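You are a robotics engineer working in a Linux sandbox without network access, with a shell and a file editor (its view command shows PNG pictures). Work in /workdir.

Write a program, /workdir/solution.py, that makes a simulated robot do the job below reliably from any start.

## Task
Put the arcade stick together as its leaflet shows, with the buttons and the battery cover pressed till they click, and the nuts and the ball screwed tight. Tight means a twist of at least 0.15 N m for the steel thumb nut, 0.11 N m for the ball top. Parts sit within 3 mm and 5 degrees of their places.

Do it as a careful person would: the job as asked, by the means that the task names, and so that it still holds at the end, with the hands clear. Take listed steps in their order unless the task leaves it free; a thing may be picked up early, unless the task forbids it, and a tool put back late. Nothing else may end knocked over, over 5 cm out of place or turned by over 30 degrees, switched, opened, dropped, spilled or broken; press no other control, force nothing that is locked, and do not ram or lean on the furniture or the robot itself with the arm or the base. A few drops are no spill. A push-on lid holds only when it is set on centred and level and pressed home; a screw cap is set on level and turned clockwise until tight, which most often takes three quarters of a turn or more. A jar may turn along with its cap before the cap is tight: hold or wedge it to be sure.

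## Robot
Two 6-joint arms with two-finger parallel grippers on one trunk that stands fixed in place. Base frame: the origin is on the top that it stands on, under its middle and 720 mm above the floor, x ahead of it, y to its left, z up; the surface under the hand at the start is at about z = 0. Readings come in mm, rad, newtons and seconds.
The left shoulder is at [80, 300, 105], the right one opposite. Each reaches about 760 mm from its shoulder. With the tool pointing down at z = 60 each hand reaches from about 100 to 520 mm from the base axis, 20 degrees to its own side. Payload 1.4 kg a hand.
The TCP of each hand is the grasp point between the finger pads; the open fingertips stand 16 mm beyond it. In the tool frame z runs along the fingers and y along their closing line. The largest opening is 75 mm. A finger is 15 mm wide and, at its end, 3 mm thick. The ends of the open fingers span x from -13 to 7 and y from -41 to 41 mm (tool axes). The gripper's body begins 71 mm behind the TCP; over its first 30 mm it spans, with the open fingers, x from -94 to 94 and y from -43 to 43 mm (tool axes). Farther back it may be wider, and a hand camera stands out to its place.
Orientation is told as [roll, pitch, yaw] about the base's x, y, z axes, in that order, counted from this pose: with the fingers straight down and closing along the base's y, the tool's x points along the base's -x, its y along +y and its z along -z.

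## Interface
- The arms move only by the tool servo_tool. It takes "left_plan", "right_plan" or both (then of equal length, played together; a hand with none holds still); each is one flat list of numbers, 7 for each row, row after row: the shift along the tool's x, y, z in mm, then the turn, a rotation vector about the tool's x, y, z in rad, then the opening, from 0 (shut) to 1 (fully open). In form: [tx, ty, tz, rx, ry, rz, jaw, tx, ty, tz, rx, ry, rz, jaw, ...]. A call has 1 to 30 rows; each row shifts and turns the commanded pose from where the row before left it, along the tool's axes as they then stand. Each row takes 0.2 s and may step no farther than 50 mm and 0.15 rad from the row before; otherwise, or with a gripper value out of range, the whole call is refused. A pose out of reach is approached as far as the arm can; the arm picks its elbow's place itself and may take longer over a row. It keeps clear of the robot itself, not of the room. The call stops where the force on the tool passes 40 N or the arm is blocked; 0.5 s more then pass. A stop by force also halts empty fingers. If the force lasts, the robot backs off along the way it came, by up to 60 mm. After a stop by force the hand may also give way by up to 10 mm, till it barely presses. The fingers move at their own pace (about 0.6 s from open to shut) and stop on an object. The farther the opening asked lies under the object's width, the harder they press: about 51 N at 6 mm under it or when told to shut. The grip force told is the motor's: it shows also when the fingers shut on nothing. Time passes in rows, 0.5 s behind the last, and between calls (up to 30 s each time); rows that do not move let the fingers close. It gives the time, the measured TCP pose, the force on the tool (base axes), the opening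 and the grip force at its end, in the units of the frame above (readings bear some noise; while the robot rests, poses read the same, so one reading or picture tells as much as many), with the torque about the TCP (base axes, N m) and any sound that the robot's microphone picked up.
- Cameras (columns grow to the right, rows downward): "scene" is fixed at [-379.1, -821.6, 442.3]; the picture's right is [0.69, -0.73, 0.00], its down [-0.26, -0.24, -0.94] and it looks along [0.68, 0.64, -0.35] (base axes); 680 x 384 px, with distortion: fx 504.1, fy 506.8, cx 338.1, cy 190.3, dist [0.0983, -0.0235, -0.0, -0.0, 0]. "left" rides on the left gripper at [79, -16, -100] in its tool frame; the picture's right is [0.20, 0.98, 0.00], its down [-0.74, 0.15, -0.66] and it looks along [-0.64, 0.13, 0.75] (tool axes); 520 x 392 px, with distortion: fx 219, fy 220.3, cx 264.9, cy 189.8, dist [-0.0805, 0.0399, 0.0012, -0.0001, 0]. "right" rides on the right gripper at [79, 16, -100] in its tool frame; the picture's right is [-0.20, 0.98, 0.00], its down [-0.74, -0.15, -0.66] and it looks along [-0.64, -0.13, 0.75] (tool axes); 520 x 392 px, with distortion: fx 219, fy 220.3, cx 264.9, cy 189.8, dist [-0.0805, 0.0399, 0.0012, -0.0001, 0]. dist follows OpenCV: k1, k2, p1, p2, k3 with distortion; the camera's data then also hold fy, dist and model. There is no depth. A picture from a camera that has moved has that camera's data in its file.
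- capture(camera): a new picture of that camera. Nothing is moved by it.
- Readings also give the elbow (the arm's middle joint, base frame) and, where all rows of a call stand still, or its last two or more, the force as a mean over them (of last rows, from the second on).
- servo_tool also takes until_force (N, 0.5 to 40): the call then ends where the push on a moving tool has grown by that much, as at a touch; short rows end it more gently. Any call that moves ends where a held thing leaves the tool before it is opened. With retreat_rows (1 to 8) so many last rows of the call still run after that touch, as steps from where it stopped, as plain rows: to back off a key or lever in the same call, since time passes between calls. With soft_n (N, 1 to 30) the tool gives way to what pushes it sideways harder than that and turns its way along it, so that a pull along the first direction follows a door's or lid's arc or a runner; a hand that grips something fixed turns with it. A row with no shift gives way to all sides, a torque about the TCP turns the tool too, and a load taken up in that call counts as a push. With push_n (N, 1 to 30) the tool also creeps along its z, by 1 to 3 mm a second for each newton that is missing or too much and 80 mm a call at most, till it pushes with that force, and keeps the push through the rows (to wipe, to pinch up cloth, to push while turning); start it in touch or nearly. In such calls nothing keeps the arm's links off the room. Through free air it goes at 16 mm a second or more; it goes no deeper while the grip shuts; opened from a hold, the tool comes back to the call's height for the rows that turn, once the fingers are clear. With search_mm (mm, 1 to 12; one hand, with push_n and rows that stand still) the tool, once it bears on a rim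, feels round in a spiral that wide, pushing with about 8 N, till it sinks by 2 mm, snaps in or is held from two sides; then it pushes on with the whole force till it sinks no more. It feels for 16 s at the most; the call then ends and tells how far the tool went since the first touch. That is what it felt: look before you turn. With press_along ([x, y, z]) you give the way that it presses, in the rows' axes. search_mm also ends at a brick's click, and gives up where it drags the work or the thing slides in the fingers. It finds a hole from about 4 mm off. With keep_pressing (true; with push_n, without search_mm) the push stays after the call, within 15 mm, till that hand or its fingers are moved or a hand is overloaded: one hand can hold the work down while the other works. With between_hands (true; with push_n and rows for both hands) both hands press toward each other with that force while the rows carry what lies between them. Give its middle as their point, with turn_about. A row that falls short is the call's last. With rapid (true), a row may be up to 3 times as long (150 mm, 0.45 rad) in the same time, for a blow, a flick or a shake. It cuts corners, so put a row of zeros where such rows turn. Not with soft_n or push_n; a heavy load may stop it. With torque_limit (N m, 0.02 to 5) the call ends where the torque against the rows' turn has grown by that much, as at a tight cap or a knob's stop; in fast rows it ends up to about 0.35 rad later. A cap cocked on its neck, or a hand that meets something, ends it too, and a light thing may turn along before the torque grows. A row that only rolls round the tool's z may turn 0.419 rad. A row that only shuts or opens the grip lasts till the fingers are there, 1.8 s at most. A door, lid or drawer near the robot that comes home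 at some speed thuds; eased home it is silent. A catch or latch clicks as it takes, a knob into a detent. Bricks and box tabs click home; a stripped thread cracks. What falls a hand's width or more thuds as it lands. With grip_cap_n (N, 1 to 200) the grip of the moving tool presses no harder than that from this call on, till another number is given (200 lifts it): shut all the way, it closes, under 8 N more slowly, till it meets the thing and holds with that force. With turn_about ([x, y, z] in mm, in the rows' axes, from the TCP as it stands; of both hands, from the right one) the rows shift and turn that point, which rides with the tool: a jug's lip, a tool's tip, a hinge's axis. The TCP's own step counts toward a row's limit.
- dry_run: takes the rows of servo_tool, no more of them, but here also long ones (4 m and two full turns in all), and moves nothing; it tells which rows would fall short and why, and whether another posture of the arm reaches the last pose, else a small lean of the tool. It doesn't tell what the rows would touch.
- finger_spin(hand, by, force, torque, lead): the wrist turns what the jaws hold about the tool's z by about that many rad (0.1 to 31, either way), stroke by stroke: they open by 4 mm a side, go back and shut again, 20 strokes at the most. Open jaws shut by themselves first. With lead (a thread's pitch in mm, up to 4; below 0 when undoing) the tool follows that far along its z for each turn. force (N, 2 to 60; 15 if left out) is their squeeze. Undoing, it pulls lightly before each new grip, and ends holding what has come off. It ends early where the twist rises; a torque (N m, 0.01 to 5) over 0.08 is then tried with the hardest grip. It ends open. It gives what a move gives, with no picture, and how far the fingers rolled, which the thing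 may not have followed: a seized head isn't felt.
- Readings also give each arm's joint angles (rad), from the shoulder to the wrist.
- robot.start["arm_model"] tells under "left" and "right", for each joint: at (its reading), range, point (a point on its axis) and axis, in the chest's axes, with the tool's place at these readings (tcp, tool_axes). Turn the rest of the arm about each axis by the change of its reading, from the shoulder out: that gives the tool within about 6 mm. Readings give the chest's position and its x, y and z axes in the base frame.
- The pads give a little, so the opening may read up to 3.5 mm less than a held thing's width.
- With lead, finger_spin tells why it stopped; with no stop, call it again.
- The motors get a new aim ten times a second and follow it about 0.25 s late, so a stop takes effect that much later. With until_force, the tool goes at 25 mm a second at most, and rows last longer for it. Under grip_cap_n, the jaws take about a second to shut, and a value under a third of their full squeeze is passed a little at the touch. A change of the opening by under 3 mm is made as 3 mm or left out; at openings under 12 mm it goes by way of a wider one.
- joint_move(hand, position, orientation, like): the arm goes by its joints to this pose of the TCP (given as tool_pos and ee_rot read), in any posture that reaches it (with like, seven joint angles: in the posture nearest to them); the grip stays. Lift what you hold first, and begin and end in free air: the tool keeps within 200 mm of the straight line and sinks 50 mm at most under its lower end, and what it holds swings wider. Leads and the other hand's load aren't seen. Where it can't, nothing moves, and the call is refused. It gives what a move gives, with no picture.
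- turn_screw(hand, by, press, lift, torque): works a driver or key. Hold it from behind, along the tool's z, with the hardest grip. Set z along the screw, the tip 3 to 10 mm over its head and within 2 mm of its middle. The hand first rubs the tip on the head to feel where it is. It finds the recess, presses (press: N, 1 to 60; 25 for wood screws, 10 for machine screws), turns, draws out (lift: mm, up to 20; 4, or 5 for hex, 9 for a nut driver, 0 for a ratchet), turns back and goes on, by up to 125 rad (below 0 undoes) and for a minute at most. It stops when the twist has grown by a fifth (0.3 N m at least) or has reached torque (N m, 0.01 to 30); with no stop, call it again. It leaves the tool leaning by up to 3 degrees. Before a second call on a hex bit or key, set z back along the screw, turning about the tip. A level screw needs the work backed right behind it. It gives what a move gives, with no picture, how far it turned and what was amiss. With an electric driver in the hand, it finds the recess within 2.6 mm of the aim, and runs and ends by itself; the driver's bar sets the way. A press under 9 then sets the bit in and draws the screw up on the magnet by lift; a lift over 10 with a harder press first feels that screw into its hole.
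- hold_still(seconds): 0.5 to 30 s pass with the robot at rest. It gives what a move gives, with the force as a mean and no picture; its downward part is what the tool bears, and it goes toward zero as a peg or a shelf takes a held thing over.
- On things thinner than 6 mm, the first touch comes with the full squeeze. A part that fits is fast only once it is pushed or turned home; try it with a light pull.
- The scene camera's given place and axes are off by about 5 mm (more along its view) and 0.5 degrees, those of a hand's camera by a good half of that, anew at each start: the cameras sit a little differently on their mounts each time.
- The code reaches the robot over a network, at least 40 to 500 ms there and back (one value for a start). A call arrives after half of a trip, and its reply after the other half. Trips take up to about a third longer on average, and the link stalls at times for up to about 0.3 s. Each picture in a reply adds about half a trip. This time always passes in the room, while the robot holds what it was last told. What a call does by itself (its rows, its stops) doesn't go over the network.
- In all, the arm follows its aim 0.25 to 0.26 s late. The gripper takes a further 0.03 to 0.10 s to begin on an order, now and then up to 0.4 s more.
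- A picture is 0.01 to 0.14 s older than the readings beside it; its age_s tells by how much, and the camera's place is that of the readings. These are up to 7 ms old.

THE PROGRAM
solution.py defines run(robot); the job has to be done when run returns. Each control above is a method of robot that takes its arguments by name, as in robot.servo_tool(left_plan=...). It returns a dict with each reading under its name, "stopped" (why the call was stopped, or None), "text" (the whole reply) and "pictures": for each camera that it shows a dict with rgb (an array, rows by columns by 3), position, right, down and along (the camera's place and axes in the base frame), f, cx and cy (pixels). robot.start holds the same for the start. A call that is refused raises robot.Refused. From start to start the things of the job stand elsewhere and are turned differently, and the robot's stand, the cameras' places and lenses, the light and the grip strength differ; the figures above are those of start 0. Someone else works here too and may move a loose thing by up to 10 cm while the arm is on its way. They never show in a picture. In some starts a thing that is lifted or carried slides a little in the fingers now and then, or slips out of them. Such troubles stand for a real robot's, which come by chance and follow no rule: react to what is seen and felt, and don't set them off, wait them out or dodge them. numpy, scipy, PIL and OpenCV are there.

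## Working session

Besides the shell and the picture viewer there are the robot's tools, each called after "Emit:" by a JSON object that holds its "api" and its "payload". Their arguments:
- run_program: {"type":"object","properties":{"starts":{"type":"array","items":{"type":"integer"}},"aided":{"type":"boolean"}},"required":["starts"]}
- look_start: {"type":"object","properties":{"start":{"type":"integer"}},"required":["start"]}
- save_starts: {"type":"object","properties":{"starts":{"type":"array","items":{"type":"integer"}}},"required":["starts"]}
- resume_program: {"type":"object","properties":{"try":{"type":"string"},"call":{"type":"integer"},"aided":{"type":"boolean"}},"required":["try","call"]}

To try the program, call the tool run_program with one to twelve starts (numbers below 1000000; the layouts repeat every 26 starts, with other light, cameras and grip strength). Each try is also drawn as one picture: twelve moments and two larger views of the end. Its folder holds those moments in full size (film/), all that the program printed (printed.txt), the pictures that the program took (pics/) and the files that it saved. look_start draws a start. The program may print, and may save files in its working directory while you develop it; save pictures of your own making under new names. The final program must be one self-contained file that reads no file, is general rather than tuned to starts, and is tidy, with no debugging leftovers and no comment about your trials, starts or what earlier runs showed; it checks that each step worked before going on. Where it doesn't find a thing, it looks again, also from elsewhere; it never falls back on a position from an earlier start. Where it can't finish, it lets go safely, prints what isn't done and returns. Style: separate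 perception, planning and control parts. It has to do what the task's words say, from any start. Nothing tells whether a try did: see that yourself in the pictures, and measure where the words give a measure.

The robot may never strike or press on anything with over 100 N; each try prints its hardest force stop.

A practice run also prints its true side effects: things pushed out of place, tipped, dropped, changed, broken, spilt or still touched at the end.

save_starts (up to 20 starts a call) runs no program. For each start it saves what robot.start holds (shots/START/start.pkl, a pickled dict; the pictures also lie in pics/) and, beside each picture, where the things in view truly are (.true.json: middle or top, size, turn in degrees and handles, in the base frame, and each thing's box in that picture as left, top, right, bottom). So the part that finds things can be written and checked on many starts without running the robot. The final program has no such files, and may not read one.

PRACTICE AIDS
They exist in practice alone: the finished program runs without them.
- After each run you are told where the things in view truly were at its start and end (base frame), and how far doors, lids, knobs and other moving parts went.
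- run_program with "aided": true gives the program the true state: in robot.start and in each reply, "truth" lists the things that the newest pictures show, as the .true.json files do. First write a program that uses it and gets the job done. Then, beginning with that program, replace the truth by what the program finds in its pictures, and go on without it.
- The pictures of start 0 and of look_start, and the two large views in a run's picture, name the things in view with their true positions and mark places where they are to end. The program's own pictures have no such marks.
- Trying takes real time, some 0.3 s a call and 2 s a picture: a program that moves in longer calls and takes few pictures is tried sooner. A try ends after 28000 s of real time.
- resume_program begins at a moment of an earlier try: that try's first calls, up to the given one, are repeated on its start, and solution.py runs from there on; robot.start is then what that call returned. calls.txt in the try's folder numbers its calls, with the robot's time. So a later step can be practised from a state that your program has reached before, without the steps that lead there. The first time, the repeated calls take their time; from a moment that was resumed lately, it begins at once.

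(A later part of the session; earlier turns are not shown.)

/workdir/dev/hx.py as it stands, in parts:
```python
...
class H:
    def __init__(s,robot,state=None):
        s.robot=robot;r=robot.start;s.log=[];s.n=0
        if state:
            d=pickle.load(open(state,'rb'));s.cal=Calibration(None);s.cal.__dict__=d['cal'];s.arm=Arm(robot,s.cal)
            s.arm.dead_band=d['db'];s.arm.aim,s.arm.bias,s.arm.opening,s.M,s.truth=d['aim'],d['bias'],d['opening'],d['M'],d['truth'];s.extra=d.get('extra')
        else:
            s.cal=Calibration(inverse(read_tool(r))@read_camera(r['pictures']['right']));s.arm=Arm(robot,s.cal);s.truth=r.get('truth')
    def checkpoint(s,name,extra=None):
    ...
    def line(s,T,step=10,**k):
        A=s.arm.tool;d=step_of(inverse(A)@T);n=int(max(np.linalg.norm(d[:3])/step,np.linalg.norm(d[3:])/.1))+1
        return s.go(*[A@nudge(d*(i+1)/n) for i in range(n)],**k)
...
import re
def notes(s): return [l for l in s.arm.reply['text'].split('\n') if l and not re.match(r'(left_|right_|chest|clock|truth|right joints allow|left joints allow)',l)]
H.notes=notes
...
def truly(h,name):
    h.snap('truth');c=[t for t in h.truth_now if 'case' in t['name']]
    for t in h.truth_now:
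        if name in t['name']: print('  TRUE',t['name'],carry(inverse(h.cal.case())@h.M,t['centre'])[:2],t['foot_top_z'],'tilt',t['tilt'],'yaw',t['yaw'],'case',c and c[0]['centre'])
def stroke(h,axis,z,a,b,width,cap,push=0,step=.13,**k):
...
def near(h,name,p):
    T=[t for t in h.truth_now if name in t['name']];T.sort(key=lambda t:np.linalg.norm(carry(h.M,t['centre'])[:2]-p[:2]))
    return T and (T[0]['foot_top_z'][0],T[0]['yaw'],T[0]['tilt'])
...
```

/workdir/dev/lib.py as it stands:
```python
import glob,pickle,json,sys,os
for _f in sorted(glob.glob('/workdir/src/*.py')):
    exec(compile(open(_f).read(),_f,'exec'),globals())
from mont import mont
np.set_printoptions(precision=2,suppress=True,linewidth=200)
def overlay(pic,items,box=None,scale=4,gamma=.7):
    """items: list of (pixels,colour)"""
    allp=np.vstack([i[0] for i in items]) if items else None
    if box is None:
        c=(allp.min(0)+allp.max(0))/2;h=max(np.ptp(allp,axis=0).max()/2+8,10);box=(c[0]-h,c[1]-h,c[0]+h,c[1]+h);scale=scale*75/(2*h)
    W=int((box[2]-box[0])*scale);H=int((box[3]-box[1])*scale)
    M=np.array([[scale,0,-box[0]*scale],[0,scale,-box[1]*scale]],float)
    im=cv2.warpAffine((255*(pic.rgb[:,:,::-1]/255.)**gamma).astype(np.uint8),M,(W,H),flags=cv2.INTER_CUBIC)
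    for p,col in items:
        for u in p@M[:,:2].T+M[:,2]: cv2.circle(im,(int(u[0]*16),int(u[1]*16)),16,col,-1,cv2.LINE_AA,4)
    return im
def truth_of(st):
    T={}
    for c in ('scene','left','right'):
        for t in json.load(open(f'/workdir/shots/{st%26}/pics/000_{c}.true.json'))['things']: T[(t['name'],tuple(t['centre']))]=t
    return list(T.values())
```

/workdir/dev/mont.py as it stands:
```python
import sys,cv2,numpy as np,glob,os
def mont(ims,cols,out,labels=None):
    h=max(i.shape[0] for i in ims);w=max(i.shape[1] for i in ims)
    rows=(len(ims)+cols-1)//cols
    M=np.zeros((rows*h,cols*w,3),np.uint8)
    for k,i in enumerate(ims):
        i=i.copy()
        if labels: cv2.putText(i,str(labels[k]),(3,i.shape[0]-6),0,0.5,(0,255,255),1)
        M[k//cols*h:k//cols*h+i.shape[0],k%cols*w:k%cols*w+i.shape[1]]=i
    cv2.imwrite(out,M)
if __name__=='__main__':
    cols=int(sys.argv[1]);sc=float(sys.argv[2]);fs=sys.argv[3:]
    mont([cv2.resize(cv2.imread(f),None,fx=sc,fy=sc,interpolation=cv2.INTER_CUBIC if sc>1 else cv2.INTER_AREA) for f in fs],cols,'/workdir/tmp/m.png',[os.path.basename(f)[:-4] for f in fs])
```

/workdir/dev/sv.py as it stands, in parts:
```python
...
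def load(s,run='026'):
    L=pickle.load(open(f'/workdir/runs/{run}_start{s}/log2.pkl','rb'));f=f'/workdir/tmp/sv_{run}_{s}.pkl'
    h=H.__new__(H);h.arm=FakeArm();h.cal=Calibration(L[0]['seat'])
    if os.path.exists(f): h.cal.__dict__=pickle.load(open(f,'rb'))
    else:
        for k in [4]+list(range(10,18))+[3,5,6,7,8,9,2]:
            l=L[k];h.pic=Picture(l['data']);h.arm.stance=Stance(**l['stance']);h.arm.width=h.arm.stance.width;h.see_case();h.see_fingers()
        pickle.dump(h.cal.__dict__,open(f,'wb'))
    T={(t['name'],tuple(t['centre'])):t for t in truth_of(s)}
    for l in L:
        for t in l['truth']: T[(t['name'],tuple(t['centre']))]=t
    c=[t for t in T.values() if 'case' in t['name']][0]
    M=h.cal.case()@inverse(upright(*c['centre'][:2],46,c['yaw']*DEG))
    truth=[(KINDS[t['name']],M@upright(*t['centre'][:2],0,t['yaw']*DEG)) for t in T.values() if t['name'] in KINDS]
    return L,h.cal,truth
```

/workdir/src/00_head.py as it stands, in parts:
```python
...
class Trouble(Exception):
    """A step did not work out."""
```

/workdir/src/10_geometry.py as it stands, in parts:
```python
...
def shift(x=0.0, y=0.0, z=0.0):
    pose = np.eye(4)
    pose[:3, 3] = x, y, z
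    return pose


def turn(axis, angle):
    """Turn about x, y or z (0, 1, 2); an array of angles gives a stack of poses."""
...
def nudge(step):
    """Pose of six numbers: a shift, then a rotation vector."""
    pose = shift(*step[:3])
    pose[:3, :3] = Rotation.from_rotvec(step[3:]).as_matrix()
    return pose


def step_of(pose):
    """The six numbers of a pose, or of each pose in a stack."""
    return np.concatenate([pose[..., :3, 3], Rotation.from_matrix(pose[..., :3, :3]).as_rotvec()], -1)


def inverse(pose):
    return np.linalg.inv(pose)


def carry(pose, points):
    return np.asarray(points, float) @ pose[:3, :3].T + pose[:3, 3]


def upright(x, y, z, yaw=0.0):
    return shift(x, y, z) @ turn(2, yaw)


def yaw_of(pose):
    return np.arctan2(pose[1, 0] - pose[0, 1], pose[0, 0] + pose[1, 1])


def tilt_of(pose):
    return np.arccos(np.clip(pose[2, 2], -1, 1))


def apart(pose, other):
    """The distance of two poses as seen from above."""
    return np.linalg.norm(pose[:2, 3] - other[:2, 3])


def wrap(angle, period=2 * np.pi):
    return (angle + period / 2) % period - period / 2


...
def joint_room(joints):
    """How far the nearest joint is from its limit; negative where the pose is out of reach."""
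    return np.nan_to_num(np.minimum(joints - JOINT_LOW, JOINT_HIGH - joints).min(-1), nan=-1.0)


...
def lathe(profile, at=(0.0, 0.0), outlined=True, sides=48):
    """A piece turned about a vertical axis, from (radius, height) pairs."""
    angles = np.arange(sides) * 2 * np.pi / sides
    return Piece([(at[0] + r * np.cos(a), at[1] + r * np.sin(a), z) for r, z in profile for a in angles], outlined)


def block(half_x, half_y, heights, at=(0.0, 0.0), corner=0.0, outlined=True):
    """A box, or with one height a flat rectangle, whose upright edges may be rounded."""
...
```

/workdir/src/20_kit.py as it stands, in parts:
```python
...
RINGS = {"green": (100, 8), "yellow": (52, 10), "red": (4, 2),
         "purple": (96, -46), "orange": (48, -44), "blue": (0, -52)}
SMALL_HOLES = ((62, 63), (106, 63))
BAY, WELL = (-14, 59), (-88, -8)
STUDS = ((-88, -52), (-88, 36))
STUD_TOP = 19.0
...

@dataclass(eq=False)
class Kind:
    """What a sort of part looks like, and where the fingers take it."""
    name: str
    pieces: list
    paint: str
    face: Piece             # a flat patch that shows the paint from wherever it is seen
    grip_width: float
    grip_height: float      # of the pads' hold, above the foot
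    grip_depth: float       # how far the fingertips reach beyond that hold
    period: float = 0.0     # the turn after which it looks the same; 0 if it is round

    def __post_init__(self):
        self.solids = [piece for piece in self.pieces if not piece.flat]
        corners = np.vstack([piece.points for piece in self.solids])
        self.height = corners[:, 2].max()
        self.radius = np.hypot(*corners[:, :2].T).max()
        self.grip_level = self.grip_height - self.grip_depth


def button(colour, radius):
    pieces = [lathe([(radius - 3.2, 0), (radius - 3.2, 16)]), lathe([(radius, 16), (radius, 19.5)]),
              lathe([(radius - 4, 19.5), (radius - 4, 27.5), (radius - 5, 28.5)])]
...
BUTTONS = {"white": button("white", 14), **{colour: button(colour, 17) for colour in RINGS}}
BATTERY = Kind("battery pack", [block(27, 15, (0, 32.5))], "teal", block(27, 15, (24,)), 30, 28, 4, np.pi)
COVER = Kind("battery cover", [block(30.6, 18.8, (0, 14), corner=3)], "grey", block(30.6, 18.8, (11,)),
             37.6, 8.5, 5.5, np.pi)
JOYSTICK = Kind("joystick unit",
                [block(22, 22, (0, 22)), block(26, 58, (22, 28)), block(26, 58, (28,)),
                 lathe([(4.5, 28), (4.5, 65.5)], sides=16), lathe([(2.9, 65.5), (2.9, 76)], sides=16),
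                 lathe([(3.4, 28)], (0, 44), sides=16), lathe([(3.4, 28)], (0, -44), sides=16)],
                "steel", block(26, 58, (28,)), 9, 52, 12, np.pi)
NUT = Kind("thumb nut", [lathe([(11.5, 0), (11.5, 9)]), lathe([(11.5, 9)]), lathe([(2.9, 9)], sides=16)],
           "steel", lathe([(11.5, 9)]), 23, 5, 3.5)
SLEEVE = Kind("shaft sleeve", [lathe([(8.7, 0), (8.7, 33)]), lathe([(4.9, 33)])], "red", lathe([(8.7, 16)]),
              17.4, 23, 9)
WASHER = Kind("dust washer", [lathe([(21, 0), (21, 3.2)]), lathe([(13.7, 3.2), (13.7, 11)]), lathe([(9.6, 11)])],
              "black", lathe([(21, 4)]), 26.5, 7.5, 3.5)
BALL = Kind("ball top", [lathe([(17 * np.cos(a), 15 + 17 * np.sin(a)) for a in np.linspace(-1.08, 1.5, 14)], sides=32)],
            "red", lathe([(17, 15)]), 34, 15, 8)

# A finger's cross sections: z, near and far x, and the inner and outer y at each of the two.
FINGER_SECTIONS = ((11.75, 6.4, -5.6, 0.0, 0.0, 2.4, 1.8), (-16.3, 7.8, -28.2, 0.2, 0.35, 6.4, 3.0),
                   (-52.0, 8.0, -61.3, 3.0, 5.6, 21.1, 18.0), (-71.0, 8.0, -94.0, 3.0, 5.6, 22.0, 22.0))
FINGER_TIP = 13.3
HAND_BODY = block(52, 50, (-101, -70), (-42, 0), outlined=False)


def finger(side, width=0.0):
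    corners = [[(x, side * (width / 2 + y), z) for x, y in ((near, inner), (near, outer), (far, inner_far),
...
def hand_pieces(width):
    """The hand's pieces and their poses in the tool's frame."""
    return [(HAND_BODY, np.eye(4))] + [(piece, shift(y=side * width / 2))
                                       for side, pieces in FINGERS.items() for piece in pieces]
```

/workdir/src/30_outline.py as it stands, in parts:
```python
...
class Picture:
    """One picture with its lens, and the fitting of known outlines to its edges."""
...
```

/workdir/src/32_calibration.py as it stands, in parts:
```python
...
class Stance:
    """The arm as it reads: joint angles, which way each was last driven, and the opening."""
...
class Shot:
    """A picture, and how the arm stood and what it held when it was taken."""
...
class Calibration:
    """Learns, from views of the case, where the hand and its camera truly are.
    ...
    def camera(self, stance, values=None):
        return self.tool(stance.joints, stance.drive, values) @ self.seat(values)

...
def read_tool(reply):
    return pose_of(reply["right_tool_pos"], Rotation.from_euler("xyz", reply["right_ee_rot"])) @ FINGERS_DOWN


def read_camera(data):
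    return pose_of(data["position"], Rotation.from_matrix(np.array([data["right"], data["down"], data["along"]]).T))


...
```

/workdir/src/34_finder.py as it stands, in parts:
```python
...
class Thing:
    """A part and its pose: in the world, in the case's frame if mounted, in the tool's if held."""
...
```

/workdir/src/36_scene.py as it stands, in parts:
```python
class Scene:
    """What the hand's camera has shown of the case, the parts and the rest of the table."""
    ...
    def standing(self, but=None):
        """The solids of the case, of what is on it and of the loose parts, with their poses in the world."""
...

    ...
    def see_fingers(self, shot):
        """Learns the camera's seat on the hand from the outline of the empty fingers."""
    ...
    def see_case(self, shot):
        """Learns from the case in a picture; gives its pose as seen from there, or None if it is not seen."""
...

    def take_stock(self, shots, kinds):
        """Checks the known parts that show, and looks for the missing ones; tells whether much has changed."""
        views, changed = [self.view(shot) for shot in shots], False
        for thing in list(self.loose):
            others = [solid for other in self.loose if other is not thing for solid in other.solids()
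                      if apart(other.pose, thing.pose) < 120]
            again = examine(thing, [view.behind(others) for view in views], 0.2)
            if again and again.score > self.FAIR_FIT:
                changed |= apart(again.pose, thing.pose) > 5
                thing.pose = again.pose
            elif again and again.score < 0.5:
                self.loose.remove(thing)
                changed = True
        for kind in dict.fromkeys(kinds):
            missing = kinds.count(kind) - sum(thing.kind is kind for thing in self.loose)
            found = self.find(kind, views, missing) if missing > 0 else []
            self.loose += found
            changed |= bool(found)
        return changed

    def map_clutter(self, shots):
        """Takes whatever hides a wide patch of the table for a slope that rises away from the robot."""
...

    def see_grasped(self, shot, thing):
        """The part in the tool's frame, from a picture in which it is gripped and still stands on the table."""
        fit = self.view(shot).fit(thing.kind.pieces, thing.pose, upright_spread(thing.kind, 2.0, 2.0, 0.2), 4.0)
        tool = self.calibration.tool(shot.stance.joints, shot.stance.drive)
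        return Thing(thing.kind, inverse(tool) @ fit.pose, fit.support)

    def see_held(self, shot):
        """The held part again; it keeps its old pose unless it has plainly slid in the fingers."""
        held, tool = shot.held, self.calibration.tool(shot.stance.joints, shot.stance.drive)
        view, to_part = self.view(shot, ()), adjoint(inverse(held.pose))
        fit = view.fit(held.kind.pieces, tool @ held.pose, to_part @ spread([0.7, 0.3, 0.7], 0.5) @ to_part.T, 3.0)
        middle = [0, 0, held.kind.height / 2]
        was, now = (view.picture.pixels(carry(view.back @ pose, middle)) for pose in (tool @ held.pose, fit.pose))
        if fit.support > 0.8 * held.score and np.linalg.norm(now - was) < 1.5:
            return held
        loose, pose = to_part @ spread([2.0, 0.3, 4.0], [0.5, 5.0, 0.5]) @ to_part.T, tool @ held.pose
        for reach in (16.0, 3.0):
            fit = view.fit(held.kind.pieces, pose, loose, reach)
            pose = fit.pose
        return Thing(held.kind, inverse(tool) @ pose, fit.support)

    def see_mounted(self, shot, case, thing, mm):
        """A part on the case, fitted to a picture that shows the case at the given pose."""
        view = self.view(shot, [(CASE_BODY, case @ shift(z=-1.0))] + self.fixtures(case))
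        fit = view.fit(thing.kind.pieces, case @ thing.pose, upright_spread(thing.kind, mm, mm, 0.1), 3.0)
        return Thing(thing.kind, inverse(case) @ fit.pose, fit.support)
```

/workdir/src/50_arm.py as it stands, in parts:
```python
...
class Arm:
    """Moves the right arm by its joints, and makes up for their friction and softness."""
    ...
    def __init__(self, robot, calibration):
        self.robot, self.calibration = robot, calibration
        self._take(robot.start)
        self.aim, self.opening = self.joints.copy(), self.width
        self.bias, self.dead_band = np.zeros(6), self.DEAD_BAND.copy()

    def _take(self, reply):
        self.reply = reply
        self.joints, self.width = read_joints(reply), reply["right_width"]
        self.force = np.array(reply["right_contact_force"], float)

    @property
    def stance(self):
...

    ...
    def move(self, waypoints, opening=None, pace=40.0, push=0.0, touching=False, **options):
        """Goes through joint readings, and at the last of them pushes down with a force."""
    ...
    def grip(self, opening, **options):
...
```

```bash
cd /workdir; python - <<'E'
import re
p='src/20_kit.py';s=open(p).read()
a=s.index('JOYSTICK = Kind');b=s.index('NUT = Kind')
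s=s[:a]+'''JOYSTICK = Kind("joystick unit",
                [block(22, 22, (0, 22)), block(25.9, 58, (22, 29.8)), block(25.9, 58, (29.8,)),
                 lathe([(4.5, 29.8), (4.5, 66.8)], sides=16), lathe([(3, 66.8), (3, 75.3)], sides=16),
                 lathe([(3.4, 29.8)], (0, 44), sides=16), lathe([(3.4, 29.8)], (0, -44), sides=16)],
                "steel", block(25.9, 58, (29.8,)), 9, 52, 12, np.pi)
'''+s[b:]
s=s.replace('''# A finger's cross sections''','''

@dataclass(eq=False)
class Step:
    """One part's way into the case. Heights are those of its foot above the case's top."""
    kind: Kind
    place: tuple
    entry: float            # where it first can meet anything
    inside: float           # it cannot get so low unless it has found its way in
    seat: float
    clicks: bool = False
    twist: float = 0.0      # in N m, to which it is screwed


LEAFLET = [Step(BATTERY, BAY, 0, -5, -24), Step(COVER, BAY, 9, 5.5, 0, clicks=True),
           *(Step(BUTTONS["white"], at, 0, -5, -16, clicks=True) for at in SMALL_HOLES),
           *(Step(BUTTONS[colour], at, 0, -5, -16, clicks=True) for colour, at in RINGS.items()),
           Step(JOYSTICK, WELL, 0, -8, -22),
           *(Step(NUT, at, STUD_TOP, 15.5, 8, twist=0.35) for at in STUDS),
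           Step(SLEEVE, WELL, 54, 40, 8), Step(WASHER, WELL, 41, 35, 8), Step(BALL, WELL, 54, 50.5, 44, twist=0.25)]

# A finger's cross sections''')
s=s.replace('''8)


@dataclass(eq=False)
class Step''','''8)


@dataclass(eq=False)
class Step''')
s=s.replace('''HAND_BODY = block(52, 50, (-101, -70), (-42, 0), outlined=False)
''','''HAND_BODY = block(52, 50, (-101, -70), (-42, 0), outlined=False)
CAMERA_MOUNT = block(45, 20, (-125, -84), (50, 12))
WRIST = lathe([(60, -210), (60, -101)], (-44, 0), sides=12)
''')
open(p,'w').write(s)
E
cat > src/40_planner.py <<'E'


# ======================================================================== planning

TRAVEL_HEIGHT = 148.0
STRAIGHT_ELBOW = np.arctan2(FOREARM[1], FOREARM[0])
ARM_BASE = np.vstack([lathe([(50, z)], ARM_FOOT[:2], sides=24).points for z in range(10, 170, 15)])

# The sweep over the table: bearing from the arm's foot (degrees), distance, and the hand's roll (degrees).
SWEEP = ((-28, 170, -62), (-15, 300, -55), (-22, 330, 10), (-30, 230, 25), (10, 200, 0),
         (12, 325, 0), (40, 345, -20), (45, 320, 40), (58, 240, -35), (56, 225, 40))
# Views of the case: x and y from its middle, height, the hand's yaw and lean (degrees), and the opening.
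CASE_VIEWS = ((-20, 90, 150, -40, 0, 75), (-50, -40, 165, 20, 0, 75), (-10, -110, 160, 70, 0, 0),
              (50, -10, 120, 100, 0, 40), (10, 0, 125, 0, 0, 0), (-30, -10, 130, 0, 25, 75),
              (-20, 10, 110, 20, 15, 0), (50, -10, 120, -70, 0, 75))


def bearing(point):
    return np.arctan2(point[1] - ARM_FOOT[1], point[0] - ARM_FOOT[0])


def hand_pose(point, yaw, lean=0.0):
    """The tool at a point with the fingers down, leaned about their closing line toward the camera."""
    return upright(*point, yaw) @ turn(1, -lean) @ FINGERS_DOWN


def grasp_pose(kind, yaw, lean=0.0):
    """The tool in a part's frame. However it leans, its fingertips end at the same height."""
    depth = (kind.grip_depth - FINGER_SECTIONS[0][1] * np.sin(lean)) / np.cos(lean)
    return hand_pose((0, 0, kind.grip_height), yaw, lean) @ shift(z=depth - FINGER_TIP)


def shortfall(value, wanted, scale):
    return (max(0.0, wanted - value) / scale) ** 2


class Planner:
    """Chooses poses of the tool that the arm reaches with ease and that keep the hand off other things."""

    def __init__(self, scene):
        self.scene, self.calibration = scene, scene.calibration

    def strain(self, tool):
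        """Grows toward the joints' limits and a straight elbow; infinite out of reach."""
        joints = self.calibration.joints(tool)
        room, bend = joint_room(joints), joints[2] - STRAIGHT_ELBOW
        return np.inf if room < 0.04 or bend < 0.25 else shortfall(room, 0.2, 0.1) + shortfall(bend, 0.9, 0.2)

    def obstacles(self, near, but=None):
        """Points on all that stands round a place."""
        points = np.vstack([ARM_BASE, self.scene.clutter,
                            *(carry(pose, piece.lid) for piece, pose in self.scene.standing(but))])
        return points[np.linalg.norm(points[:, :2] - near[:2, 3], axis=1) < 240]

    @staticmethod
    def clearance(tool, opening, obstacles):
        """How near the hand comes to anything that stands higher than its fingertips."""
        points = obstacles[obstacles[:, 2] > carry(tool, [0, 0, FINGER_TIP])[2] - 1]
        pieces = hand_pieces(opening) + [(CAMERA_MOUNT, np.eye(4)), (WRIST, np.eye(4))]
        return min(piece.distance(carry(inverse(tool @ pose), points)).min(initial=np.inf) for piece, pose in pieces)

    def cost(self, tool, rise, opening, obstacles):
        """Of working at a pose, which the tool must reach straight down from so much higher."""
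        strain = max(self.strain(tool), self.strain(shift(z=rise) @ tool))
        if strain == np.inf:
            return strain
        roll = wrap(yaw_of(tool @ FINGERS_DOWN) - bearing(tool[:3, 3]))
        return strain + 0.2 * roll ** 2 + shortfall(self.clearance(tool, opening, obstacles), 14, 3.5)

    def raised(self, tool, height):
        """The tool at another height, leaned back as far as the arm needs to get there."""
        frame = upright(*tool[:2, 3], height, bearing(tool[:3, 3]))
        for lean in np.arange(0, 50, 2) * DEG:
            pose = frame @ turn(1, -lean) @ inverse(frame) @ shift(z=height - tool[2, 3]) @ tool
            if self.strain(pose) < np.inf:
                return pose
        raise Trouble("a place is out of reach")

    def route(self, start, goal):
        """Straight up, across at a safe height, and straight down."""
        def column(tool):
            heights = np.arange(tool[2, 3] + 20, TRAVEL_HEIGHT - 10, 30)
            return [self.raised(tool, height) for height in (*heights, max(TRAVEL_HEIGHT, tool[2, 3]))]
        return column(start) + column(goal)[::-1] + [goal]

    def sweep(self):
        poses = [hand_pose((upright(*ARM_FOOT[:2], 0, swing * DEG) @ [distance, 0, 155, 1])[:3], (swing + roll) * DEG)
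                 for swing, distance, roll in SWEEP]
        return [self.raised(pose, pose[2, 3]) for pose in poses]

    def case_views(self):
        middle = self.calibration.case()[:2, 3]
        return [(self.raised(hand_pose((*middle + (x, y), z), yaw * DEG, lean * DEG), z), opening)
                for x, y, z, yaw, lean, opening in CASE_VIEWS]

    def placing(self, step, held):
        """The cost and the yaw of the best way to set a part in; held is its pose in the tool's frame."""
        case, kind = self.calibration.case(), step.kind
        obstacles = self.obstacles(case @ shift(*step.place))
        return min((self.cost(case @ upright(*step.place, step.seat, yaw) @ inverse(held),
                              step.entry - step.seat + 12, kind.grip_width + 10, obstacles), yaw)
                   for yaw in np.arange(0, 2 * np.pi - 0.01, kind.period or 15 * DEG))

    def grasp(self, thing, step):
        """The best pose of the tool in a part's frame, for taking it up and for setting it in."""
        kind, obstacles = thing.kind, self.obstacles(thing.pose, thing)
        rise = kind.height - kind.grip_level + 10
        yaws = np.arange(0, 2 * np.pi - 0.01, np.pi if kind in (BATTERY, COVER) else 15 * DEG)
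        options = [(self.cost(thing.pose @ grasp, rise, kind.grip_width + 12, obstacles) + (lean / 0.3) ** 2, grasp)
                   for lean in np.arange(0, 41, 8) * DEG for grasp in (grasp_pose(kind, yaw, lean) for yaw in yaws)]
        best = np.inf, None
        for cost, grasp in sorted(options, key=lambda option: option[0])[:12]:
            if cost < best[0]:
                best = min(best, (cost + self.placing(step, inverse(grasp))[0], grasp), key=lambda option: option[0])
        if best[1] is None:
            raise Trouble(f"the {kind.name} is out of reach")
        return best[1]

    def stroke(self, kind, seat):
        """The longest clockwise turn that the hand can make round a screwed part, as its poses on the way."""
        obstacles, runs = self.obstacles(seat), [[]]
        for roll in np.arange(126, -127, -7) * DEG:
            tool = shift(*seat[:3, 3]) @ grasp_pose(kind, bearing(seat[:3, 3]) + roll)
            if self.strain(tool) < 1.5 and self.clearance(tool, kind.grip_width + 8, obstacles) > 4:
                runs[-1].append(tool)
            else:
                runs.append([])
        if max(map(len, runs)) < 8:
            raise Trouble(f"there is no room to turn the {kind.name}")
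        return max(runs, key=len)
E
python - <<'E'
p='/workdir/src/50_arm.py';s=open(p).read()
s=s.replace('''        self.aim, self.opening = self.joints.copy(), self.width
''','''        self.aim, self.opening = self.joints.copy(), min(self.width, self.FULL_OPENING)
''').replace('''        self.robot, self.calibration = robot, calibration
        self._take''','''        self.robot, self.calibration = robot, calibration
        self.clicks = 0
        self._take''').replace('''        self.force = np.array(reply["right_contact_force"], float)
''','''        self.force, self.twist = np.array(reply["right_contact_force"], float), reply["right_wrist_torque"][2]
        self.clicks += "snap" in reply["text"]
''')
s+='''
    def capture(self):
        reply = self.robot.capture(camera="right")
        return Picture(reply["pictures"]["right"])
'''
s=s.replace('\n# ====','\n\n# ====',1)
open(p,'w').write(s)
E
cat > src/55_hand.py <<'E'


class Hand:
    """Takes the tool through poses of the world, and feels what it meets."""
    SQUEEZE = 40.0

    def __init__(self, arm, planner):
        self.arm, self.planner, self.held = arm, planner, None

    def shoot(self):
        return Shot(self.arm.capture(), self.arm.stance, self.held)

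    def go(self, poses, **options):
        """Tells whether the move was ended by the torque limit."""
        joints = [self.arm.calibration.joints(pose) for pose in poses]
        if min(map(joint_room, joints)) < 0:
            raise Trouble("a place is out of reach")
        return self._check(self.arm.move(joints, **options))

    def _check(self, stopped):
        if stopped and "left the tool" in stopped:
            self.held = None
            raise Trouble("the part slipped out of the fingers")
        if stopped and "torque" not in stopped:
            raise Trouble(f"the arm was stopped ({stopped})")
        return bool(stopped)

    def travel(self, goal, **options):
        self.go(self.planner.route(self.arm.tool, goal), **options)

    def glide(self, goal, pace=12.0, **options):
        """Goes along a straight line."""
        start = self.arm.tool
        step = step_of(inverse(start) @ goal)
        parts = int(max(np.linalg.norm(step[:3]) / 12, np.linalg.norm(step[3:]) / 0.12)) + 1
        self.go([start @ nudge(step * (i + 1) / parts) for i in range(parts)], pace=pace, **options)

    def rise(self, by, **options):
        self.go([self.planner.raised(self.arm.tool, self.arm.tool[2, 3] + by * share) for share in (0.3, 0.6, 1.0)],
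                pace=12.0, **options)

    def miss(self, goal):
        """How far the fingertips are beside and above where they should be."""
        x, y, z = carry(self.arm.tool, [0, 0, FINGER_TIP]) - carry(goal, [0, 0, FINGER_TIP])
        return np.hypot(x, y), z

    def settle(self, goal, beside, above, tries=4, **options):
        """Goes to a pose, and again till the fingertips are that near to it."""
        self.glide(goal, 8.0, **options)
        for _ in range(tries):
            if (np.abs(self.miss(goal)) < (beside, above)).all():
                break
            self.glide(goal, 3.0)

    def shut(self, kind, squeeze=SQUEEZE):
        """Tells whether the fingers met something as wide as the part."""
        self.arm.grip(0, grip_cap_n=squeeze)
        return -3.5 < self.arm.width - kind.grip_width < 1.5

    def let_go(self, margin=10.0):
        """Takes the load off the part and opens."""
        self.held = None
        self.arm.move([self.arm.joints], touching=True)
        self.arm.grip(self.arm.width + margin)

    def feel_in(self, inside):
        """Lowers the held part to just under a pose, sliding it round if it is held up; tells whether it got there."""
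        probe = shift(z=-4.5) @ inside
        self.glide(probe, 4.0, touching=True)
        for radius in (1.5, 2.5, 3.5):
            if self.miss(inside)[1] < 0:
                break
            for half in (0, np.pi):
                if self.miss(inside)[1] > 0:
                    angles = half + np.linspace(0, np.pi, 7)
                    self.go([shift(radius * np.cos(a), radius * np.sin(a)) @ probe for a in angles], touching=True)
        return self.miss(inside)[1] < 0

    def press(self, force):
        self._check(self.arm.move([self.arm.joints], push=force))

    def turn_till_tight(self, kind, stroke, twist):
        """Screws a part down stroke by stroke, and then in small steps till it takes a twist (N m)."""
        drag, stiff = [], False
        for _ in range(32):
            self.go([shift(z=1) @ pose for pose in self._way_back(stroke)])
            self.settle(stroke[0], 1.5, 1.2, 2)
            if not self.shut(kind, 200.0 if stiff else 25.0):
                raise Trouble(f"the {kind.name} is not on its thread")
            if stiff:
                for pose in stroke[1:7]:
                    self.go([pose], touching=True)
                    if self.arm.twist - np.median(drag or [0.1]) > twist:
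                        return self.let_go(8.0)
                stiff = False
            else:
                stiff = self.go([shift(z=-1) @ pose for pose in stroke[1:]], touching=True, torque_limit=0.12)
                drag += [] if stiff else [self.arm.twist]
            self.let_go(8.0)
        raise Trouble(f"the {kind.name} does not get tight")

    def _way_back(self, stroke):
        nearest = np.argmax([np.trace(pose[:3, :3].T @ self.arm.tool[:3, :3]) for pose in stroke])
        return stroke[nearest::-1]
E
cat > src/60_job.py <<'E'


# ========================================================================= the job

class Assembly:
    """Works through the leaflet, and checks each step before the next."""

    def __init__(self, robot):
        start = robot.start
        self.calibration = Calibration(inverse(read_tool(start)) @ read_camera(start["pictures"]["right"]))
        self.scene = Scene(self.calibration)
        self.planner = Planner(self.scene)
        self.arm = Arm(robot, self.calibration)
        self.hand = Hand(self.arm, self.planner)
        self.todo = list(LEAFLET)

    def work(self):
        self.survey()
        while self.todo:
            self.mount(self.todo[0])
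            self.todo.pop(0)

    # ------------------------------------------------------------------ looking

    def look_from(self, pose, opening=None):
        self.hand.go([pose], opening=opening)
        return self.hand.shoot()

    def take_stock(self, shots):
        self.scene.take_stock(shots, [step.kind for step in self.todo])

    def survey(self):
        """Finds the case, calibrates the hand on it, and finds the parts and the clutter round them."""
        self.hand.go([self.planner.raised(self.arm.tool, 180), self.planner.raised(hand_pose((280, -350, 0), 0), 180)])
        shots = [self.look_from(pose, 0) for pose in self.planner.sweep()]
        for shot in [shot for shot in shots if self.scene.see_case(shot) is None]:
            self.scene.see_case(shot)
        if not self.calibration.knows_case:
            raise Trouble("the case is not in sight")
        for pose, opening in self.planner.case_views():
            shots.append(self.look_from(pose, opening))
            self.scene.see_fingers(shots[-1])
            self.scene.see_case(shots[-1])
        self.take_stock(shots)
        self.scene.map_clutter(shots)

    def locate(self, kind):
        """A loose part of this kind; if none is known, the table is searched."""
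        poses, shots = self.planner.sweep(), []
        while not any(thing.kind is kind for thing in self.scene.loose):
            if not poses:
                raise Trouble(f"no {kind.name} stands on the table")
            pose = poses.pop(np.argmin([apart(pose, self.arm.tool) for pose in poses]))
            self.hand.travel(pose, opening=0)
            shots.append(self.hand.shoot())
            self.scene.see_case(shots[-1])
            self.take_stock(shots[-3:])
        return next(thing for thing in self.scene.loose if thing.kind is kind)

    def stays(self, thing):
        """Looks at a part again, and tells whether it is still where it was."""
        was = thing.pose
        self.take_stock([self.hand.shoot()])
        return thing in self.scene.loose and apart(thing.pose, was) < 6

    def sight_slot(self, step):
        """A step's place on the case's top, and the held part, as they are seen from here."""
        shot = self.hand.shoot()
        case = self.scene.see_case(shot)
        if case is None:
            raise Trouble("the case is not where it was")
        self.hand.held = self.scene.see_held(shot)
        slot = case @ shift(*step.place)
        joystick = next((thing for thing in self.scene.mounted if thing.kind is JOYSTICK), None)
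        if joystick and step.place == WELL:
            slot = case @ shift(*self.scene.see_mounted(shot, case, joystick, 1.0).pose[:2, 3])
        return upright(*slot[:3, 3], yaw_of(slot))

    # ------------------------------------------------------------------ the steps

    def mount(self, step):
        self.pick(step)
        seat = self.insert(step)
        if step.twist:
            self.screw(step, seat)
        else:
            self.hand.let_go()
        self.hand.rise(step.kind.height - step.kind.grip_level + 12)
        self.scene.mounted.append(Thing(step.kind, upright(*step.place, step.seat)))

    def pick(self, step):
        kind, hand = step.kind, self.hand
        clear = kind.height - kind.grip_level
        for _ in range(8):
            thing = self.locate(kind)
            above = self.planner.raised(thing.pose @ self.planner.grasp(thing, step), TRAVEL_HEIGHT)
            hand.travel(above, opening=kind.grip_width + 22)
            if not self.stays(thing):
                continue
            grasp = self.planner.grasp(thing, step)
            hand.travel(shift(z=clear + 10) @ thing.pose @ grasp)
            if not self.stays(thing):
                continue
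            hand.settle(shift(z=clear + 3) @ thing.pose @ grasp, 1.8, 2.5, opening=kind.grip_width + 11)
            hand.settle(thing.pose @ grasp, 1.5, 0.9, 3)
            if hand.miss(thing.pose @ grasp)[1] < 3 and hand.shut(kind):
                hand.held = self.scene.see_grasped(hand.shoot(), thing)
                self.scene.loose.remove(thing)
                hand.rise(15)
                return
            self.arm.grip(kind.grip_width + 16)
            hand.rise(clear + 10)
        raise Trouble(f"the {kind.name} could not be picked up")

    def insert(self, step):
        """Sets the held part in and presses it home; gives the pose of its seat in the world."""
        hand = self.hand
        yaw = self.planner.placing(step, hand.held.pose)[1]
        slot = self.calibration.case() @ shift(*step.place)

        def tool(height):
            return slot @ upright(0, 0, height, yaw) @ inverse(hand.held.pose)
        hand.travel(self.planner.raised(tool(step.entry), max(TRAVEL_HEIGHT, tool(step.entry + 20)[2, 3])))
        slot = self.sight_slot(step)
        hand.travel(tool(step.entry + 10))
        for _ in range(4):
            slot = self.sight_slot(step)
            hand.settle(tool(step.entry + 4), 0.8, 2.0)
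            clicks = self.arm.clicks
            if hand.feel_in(tool(step.inside)):
                break
            hand.glide(tool(step.entry + 10))
        else:
            raise Trouble(f"the {step.kind.name} does not go in")
        if step.twist:
            return slot @ shift(z=step.seat)
        slot = shift(*(self.arm.tool @ hand.held.pose)[:2, 3] - slot[:2, 3]) @ slot
        hand.glide(tool(step.seat), 6.0, touching=True)
        for force in (10, 16, 22, 28) if step.clicks else (5, 10):
            hand.press(force)
            if self.arm.clicks > clicks if step.clicks else hand.miss(tool(step.seat))[1] < 2:
                return slot @ shift(z=step.seat)
        raise Trouble(f"the {step.kind.name} does not go home")

    def screw(self, step, seat):
        self.hand.press(4)
        self.hand.let_go(8.0)
        stroke = self.planner.stroke(step.kind, seat)
        self.hand.turn_till_tight(step.kind, stroke, step.twist)

    def retire(self):
        self.hand.travel(self.planner.raised(hand_pose((250, -380, 0), 0), 170))


def run(robot):
    assembly = Assembly(robot)
    try:
        assembly.work()
        print("The arcade stick is put together.")
    except (Trouble, robot.Refused) as trouble:
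        print(f"Stopped: {trouble}. Not done: {', '.join(step.kind.name for step in assembly.todo)}.")
    assembly.retire()
E
cat > dev/dbg.py <<'E'
"""debug wrapper: logs, checkpoints, resume"""
import lib,time,io,traceback
from lib import *
F=[None];N=[0];SH=[];TRUTH=[None];A=[None]
def log(*a):
    if F[0] is None: F[0]=open('debug.txt','a')
    print(*a,file=F[0],flush=True)
lib.log=log
class Rob:
    def __init__(s,r): s.r=r;s.start=r.start;s.Refused=r.Refused
    def __getattr__(s,n):
        f=getattr(s.r,n)
        def g(**k):
            x=f(**k);N[0]+=1
            if n=='capture': TRUTH[0]=x.get('truth')
            return x
        return g
import re
def notes(r): return [l for l in r['text'].split('\n') if l and not re.match(r'(left_|right_|chest|clock|truth|right joints allow|left joints allow)',l)]
D=[0]
def wrap_(cls,name,after=None,before=None):
    f=getattr(cls,name)
    def g(s,*a,**k):
        if before: before(s,*a,**k)
        r=f(s,*a,**k)
        if after: after(s,r,*a,**k)
        return r
    setattr(cls,name,g)
def fmt(P): return f"{P[:3,3].round(1)} yaw {yaw_of(P)/DEG:.1f} tilt {tilt_of(P)/DEG:.1f}"
def fmth(P): return f"{P[:3,3].round(2)} axis {(P[:3,2]/DEG).round(1)[:2]}"
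def a_send(s,r,aims,opening=None,**k):
    T=s.tool;x=''
    j=A[0]
    if j and j.hand.held and j.todo and j.calibration.knows_case:
        d=inverse(j.calibration.case()@shift(*j.todo[0].place))@T@j.hand.held.pose
        if np.hypot(*d[:2,3])<15: x=f' part {d[:3,3].round(1)}'
    log(f"    #{N[0]} t{s.reply['clock']:.0f} n{len(aims)} tcp {T[:3,3].round(1)} y{yaw_of(T@FINGERS_DOWN)/DEG:.0f} F {s.force} Mz {s.twist} w {s.width} g {s.reply['right_grasp_force']}{x}",k or '',notes(s.reply) or '')
wrap_(Arm,'send',a_send)
def a_shoot(s,r):
    SH.append(dict(n=N[0],stance=r.stance.__dict__,held=r.held and (r.held.kind.name,r.held.pose),values=s.arm.calibration.values.copy(),truth=TRUTH[0],step=len(LEAFLET)-len(A[0].todo)))
    log(f'  shot #{N[0]}')
wrap_(Hand,'shoot',a_shoot)
wrap_(Hand,'settle',lambda s,r,goal,*a,**k:log('  settled %.1f %.1f'%s.miss(goal)))
wrap_(Hand,'feel_in',lambda s,r,*a,**k:log('  feel_in',r))
wrap_(Scene,'see_case',lambda s,r,sh:log('  case',None if r is None else (step_of(inverse(s.calibration.case())@r)/[1,1,1,DEG,DEG,DEG]).round(2),'places',(len(s.calibration.values)-24)//3))
wrap_(Scene,'see_grasped',lambda s,r,sh,t:log('  grasped',fmth(r.pose),'%.2f'%r.score))
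wrap_(Scene,'see_held',lambda s,r,sh:log('  held','same' if r is sh.held else 'SLID '+fmth(r.pose)+' %.2f'%r.score))
wrap_(Scene,'see_mounted',lambda s,r,*a:log('  mounted',r.kind.name,fmt(r.pose),'%.2f'%r.score))
OLD={}
def b_stock(s,*a): OLD.clear();OLD.update({t:t.pose for t in s.loose})
def a_stock(s,r,*a):
    k=A[0].todo[0].kind
    log('  stock',len(s.loose),'/',len(A[0].todo),*[f'NEW {t.kind.name} {t.pose[:2,3].round()} {t.score:.2f};' for t in s.loose if t not in OLD],*[f'LOST {t.kind.name};' for t in OLD if t not in s.loose],*[f'{t.kind.name} d {(t.pose-OLD[t])[:2,3].round(1)};' for t in s.loose if t in OLD and (t.kind is k or apart(t.pose,OLD[t])>3)])
wrap_(Scene,'take_stock',a_stock,b_stock)
def a_grasp(s,r,t,st):
    T=t.pose@r;log('  grasp at',t.pose[:2,3].round(),'roll %.0f lean %.0f clear %.0f strain %.1f'%(wrap(yaw_of(T@FINGERS_DOWN)-bearing(T[:3,3]))/DEG,tilt_of(T@FINGERS_DOWN)/DEG,s.clearance(T,t.kind.grip_width+12,s.obstacles(t.pose,t)),s.strain(T)))
wrap_(Planner,'grasp',a_grasp)
wrap_(Planner,'stroke',lambda s,r,*a:log('  stroke',len(r)))
STATIC={}
def _reg():
    for i,st in enumerate(LEAFLET): STATIC[f's{i}']=st;STATIC[f'k{i}']=st.kind
_reg();BYID={id(v):k for k,v in STATIC.items()}
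class Pk(pickle.Pickler):
    def persistent_id(s,o): return 'robot' if isinstance(o,Rob) else BYID.get(id(o))
def load_ck(path,robot=None):
    class Up(pickle.Unpickler):
        def persistent_load(s,p): return robot if p=='robot' else STATIC[p]
    return Up(open(path,'rb')).load()
def checkpoint(j,name):
    r=j.arm.reply;j.arm.reply={k:v for k,v in r.items() if k!='pictures'}
    Pk(open(f'ck_{name}.pkl','wb')).dump((j,N[0]));log(f'CHECKPOINT ck_{name} call {N[0]}')
def truth_line(j):
    T=TRUTH[0] or [];c=[t for t in T if 'case' in t['name']]
    if c:
        C=upright(*c[0]['centre'][:2],46,c[0]['yaw']*DEG)
        return [(t['name'],carry(inverse(C),t['centre'])[:2].round(1),t['foot_top_z'][0]-46,t['tilt']) for t in T if t['foot_top_z'][0]>5]
def b_mount(s,st):
    i=LEAFLET.index(st);log(f"=== {i} {st.kind.name} t {s.arm.reply['clock']}");checkpoint(s,i);save()
wrap_(Assembly,'mount',None,b_mount)
wrap_(Assembly,'screw',None,lambda s,st,*a:checkpoint(s,f'{LEAFLET.index(st)}s'))
_init=Trouble.__init__
def t_init(s,*a): _init(s,*a);log('  TROUBLE',*a)
Trouble.__init__=t_init
def save(): pickle.dump(SH,open('shots.pkl','wb'))
def go(robot,ck=None,prep=None):
    rob=Rob(robot);init=Assembly.__init__
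    def ini(s,r):
        A[0]=s
        if ck:
            j,N[0]=load_ck(ck,rob);s.__dict__=j.__dict__;s.survey=lambda:None
            if prep: prep(s)
        else: init(s,r)
    Assembly.__init__=ini
    if ck:
        gs=lambda s:{k:v for k,v in s.__dict__.items() if k!='survey'};Assembly.__getstate__=gs
    try: lib.run(rob)
    except BaseException: log(traceback.format_exc());raise
    finally: save();print('clock',A[0].arm.reply['clock'],'calls',N[0])
E
cat > solution.py <<'E'
import sys
sys.path.insert(0,'/workdir/dev')
import dbg
def run(robot): dbg.go(robot)
E
cat > dev/t14.py <<'E'
from sv import *
import time
for s in map(int,sys.argv[1:]):
    L,cal,truth=load(s);sc=Scene(cal);shots=[Shot(Picture(l['data']),Stance(**l['stance'])) for l in L]
    sc.take_stock(shots,[st.kind for st in LEAFLET]);sc.map_clutter(shots);pl=Planner(sc);out=[];t0=time.time()
    pl.sweep();pl.case_views()
    for st in LEAFLET:
        t=next(t for t in sc.loose if t.kind is st.kind);r=pl.grasp(t,st);T=t.pose@r
        c,yaw=pl.placing(st,inverse(r));U=cal.case()@upright(*st.place,st.seat,yaw)@r
        pl.route(T,U)
        o='%s r%.0f roll%.0f lean%.0f cl%.0f st%.1f | pl%.1f roll%.0f'%(st.kind.name[:9],np.hypot(*(T[:2,3]-ARM_FOOT[:2])),wrap(yaw_of(T@FINGERS_DOWN)-bearing(T[:3,3]))/DEG,tilt_of(T@FINGERS_DOWN)/DEG,min(99,pl.clearance(T,t.kind.grip_width+12,pl.obstacles(t.pose,t))),pl.strain(T),c,wrap(yaw_of(U@FINGERS_DOWN)-bearing(U[:3,3]))/DEG)
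        if st.twist: o+=' stroke %d'%(7*len(pl.stroke(st.kind,cal.case()@shift(*st.place,st.seat)))-7)
        out.append(o);sc.loose.remove(t);sc.mounted.append(Thing(st.kind,upright(*st.place,st.seat)))
    print(s,'%.1fs'%(time.time()-t0));print('\n'.join(out))
E
cd dev; OMP_NUM_THREADS=1 python t14.py 1 6 13
```

```text
Traceback (most recent call last):
  File "/workdir/dev/t14.py", line 10, in <module>
    pl.route(T,U)
    ~~~~~~~~^^^^^
  File "/workdir/src/40_planner.py", line 84, in route
    return column(start) + column(goal)[::-1] + [goal]
           ~~~~~~^^^^^^^
  File "/workdir/src/40_planner.py", line 83, in column
    return [self.raised(tool, height) for height in (*heights, max(TRAVEL_HEIGHT, tool[2, 3]))]
            ~~~~~~~~~~~^^^^^^^^^^^^^^
  File "/workdir/src/40_planner.py", line 77, in raised
    raise Trouble("a place is out of reach")
lib.Trouble: a place is out of reach
```

```bash
cd /workdir/dev; cat > t15.py <<'E'
from lib import *
cal=Calibration(np.eye(4));pl=Planner(Scene(cal))
for r in (90,120,160,220,300,400,450,500,550):
    o=f'{r}: '
    for roll in (0,60,100):
        for lean in (-20,-10,0,10,20,30,40):
            zs=[z for z in range(10,260,4) if pl.strain(turn(1,0)@shift(60+r,-300,z)@turn(1,-lean*DEG)@hand_pose((0,0,0),roll*DEG))<np.inf]
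            o+=f'{zs[0]}-{zs[-1]} ' if zs else '- '
        o+='| '
    print(o)
E
OMP_NUM_THREADS=1 python t15.py
```

```text
90: 10-102 10-118 10-130 10-150 10-170 10-198 50-238 | 10-94 10-106 10-122 10-138 10-150 10-138 10-58 | 10-78 10-90 10-102 10-114 10-110 10-70 10-42 | 
120: 10-110 10-126 10-146 10-170 10-198 10-230 10-258 | 10-98 10-118 10-138 10-162 10-186 10-210 10-210 | 10-86 10-102 10-122 10-142 10-162 10-166 10-118 | 
160: 10-110 10-134 10-158 10-190 10-222 10-258 10-258 | 10-102 10-130 10-154 10-186 10-218 10-254 10-258 | 10-90 10-118 10-146 10-174 10-206 10-242 14-258 | 
220: 10-98 10-134 10-170 10-206 10-242 10-258 10-258 | 10-98 10-130 10-166 10-206 10-246 10-258 10-258 | 10-90 10-126 10-162 10-202 10-246 10-258 10-258 | 
300: 10-58 10-110 10-158 10-202 10-250 10-258 10-258 | 10-66 10-114 10-162 10-210 10-258 10-258 10-258 | 10-70 10-118 10-166 10-214 10-258 10-258 10-258 | 
400: - 10-26 10-102 10-166 10-222 10-258 10-258 | - 10-50 10-118 10-178 10-238 10-258 10-258 | - 10-70 10-138 10-198 10-258 10-258 10-258 | 
450: - - 10-42 10-122 10-190 10-250 10-258 | - - 10-70 10-146 10-210 10-258 10-258 | - 10-18 10-102 10-174 10-238 10-258 10-258 | 
500: - - - 10-34 10-126 10-194 10-254 | - - - 10-86 10-162 10-226 10-258 | - - 10-42 10-130 10-202 10-258 10-258 | 
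550: - - - - 10-14 10-122 10-198 | - - - - 10-74 10-162 10-230 | - - - 10-38 10-138 10-210 10-258 | 
```

```bash
cd /workdir; python - <<'E'
p='src/40_planner.py';s=open(p).read()
a=s.index('    def raised');b=s.index('    def route')
s=s[:a]+'''    def raised(self, tool, height):
        """The tool at another height, leaned back as far as the arm needs; near its foot it may stay lower."""
        frame = upright(*tool[:3, 3], bearing(tool[:3, 3]))
        for lower in (0, 10, 20, 30, 40):
            for lean in np.arange(0, 50, 2) * DEG:
                pose = shift(z=height - lower - tool[2, 3]) @ frame @ turn(1, -lean) @ inverse(frame) @ tool
                if self.strain(pose) < np.inf:
                    return pose
        raise Trouble("a place is out of reach")

'''+s[b:]
open(p,'w').write(s)
E
cd dev; OMP_NUM_THREADS=1 python t14.py 1 6 13
```

```text
1 2.5s
battery p r125 roll-4 lean16 cl-15 st0.0 | pl0.3 roll69
battery c r93 roll-89 lean0 cl-7 st0.0 | pl2.5 roll68
white but r254 roll16 lean0 cl25 st0.0 | pl0.0 roll-7
white but r352 roll-3 lean0 cl22 st0.0 | pl0.0 roll1
green but r293 roll17 lean0 cl15 st0.0 | pl0.0 roll0
yellow bu r305 roll0 lean0 cl14 st0.0 | pl0.0 roll-11
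red butto r234 roll-5 lean0 cl22 st0.0 | pl0.0 roll-8
purple bu r346 roll-6 lean0 cl41 st0.0 | pl0.0 roll-1
orange bu r362 roll-35 lean0 cl20 st0.0 | pl0.0 roll-16
blue butt r206 roll-1 lean0 cl35 st0.0 | pl0.0 roll-15
joystick  r391 roll69 lean0 cl35 st0.0 | pl0.1 roll-41
thumb nut r485 roll2 lean16 cl22 st0.1 | pl0.1 roll28 stroke 112
thumb nut r401 roll5 lean0 cl30 st0.0 | pl0.0 roll9 stroke 210
shaft sle r364 roll-46 lean0 cl13 st0.0 | pl2.2 roll-11
dust wash r291 roll-0 lean0 cl41 st0.0 | pl1.6 roll-41
ball top r433 roll7 lean8 cl24 st0.0 | pl0.0 roll4 stroke 238
6 2.9s
battery p r212 roll0 lean16 cl13 st0.0 | pl0.3 roll67
battery c r176 roll-62 lean0 cl42 st0.0 | pl2.4 roll66
white but r405 roll-18 lean0 cl20 st0.0 | pl0.0 roll-7
white but r290 roll4 lean0 cl20 st0.0 | pl0.0 roll3
green but r389 roll-72 lean0 cl18 st0.0 | pl0.0 roll3
yellow bu r341 roll-1 lean0 cl24 st0.0 | pl0.0 roll-12
red butto r253 roll7 lean0 cl18 st0.0 | pl0.0 roll-11
purple bu r445 roll-9 lean8 cl23 st0.0 | pl0.1 roll-43
orange bu r374 roll-34 lean0 cl14 st0.0 | pl0.1 roll-33
blue butt r314 roll2 lean0 cl27 st0.0 | pl0.0 roll-21
joystick  r366 roll-52 lean0 cl17 st0.0 | pl0.0 roll13
thumb nut r432 roll-1 lean8 cl50 st0.0 | pl0.2 roll-55 stroke 126
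thumb nut r496 roll0 lean16 cl40 st0.5 | pl0.0 roll-10 stroke 210
shaft sle r403 roll-1 lean8 cl19 st0.0 | pl2.2 roll14
dust wash r324 roll-2 lean0 cl30 st0.0 | pl1.6 roll43
ball top r424 roll7 lean8 cl29 st0.0 | pl0.0 roll-2 stroke 238
13 2.2s
battery p r244 roll-71 lean16 cl24 st0.0 | pl0.3 roll65
battery c r127 roll54 lean0 cl12 st0.0 | pl2.4 roll64
white but r277 roll-2 lean0 cl42 st0.0 | pl0.0 roll1
white but r223 roll-2 lean0 cl24 st0.0 | pl0.0 roll-7
green but r438 roll51 lean8 cl15 st0.0 | pl0.0 roll6
yellow bu r368 roll2 lean0 cl17 st0.0 | pl0.0 roll-18
red butto r278 roll-6 lean0 cl20 st0.0 | pl0.0 roll-12
purple bu r439 roll-1 lean8 cl23 st0.0 | pl0.0 roll2
orange bu r419 roll-56 lean0 cl26 st0.0 | pl0.0 roll-23
blue butt r345 roll-7 lean0 cl23 st0.0 | pl0.0 roll-18
joystick  r460 roll-3 lean16 cl19 st0.0 | pl0.2 roll64
thumb nut r517 roll-5 lean24 cl20 st0.0 | pl0.0 roll14 stroke 105
thumb nut r469 roll48 lean16 cl13 st0.0 | pl0.0 roll-7 stroke 210
shaft sle r523 roll-48 lean32 cl16 st0.1 | pl1.7 roll-11
dust wash r368 roll7 lean8 cl32 st0.0 | pl1.6 roll4
ball top r541 roll-24 lean32 cl17 st0.0 | pl0.0 roll4 stroke 231
```

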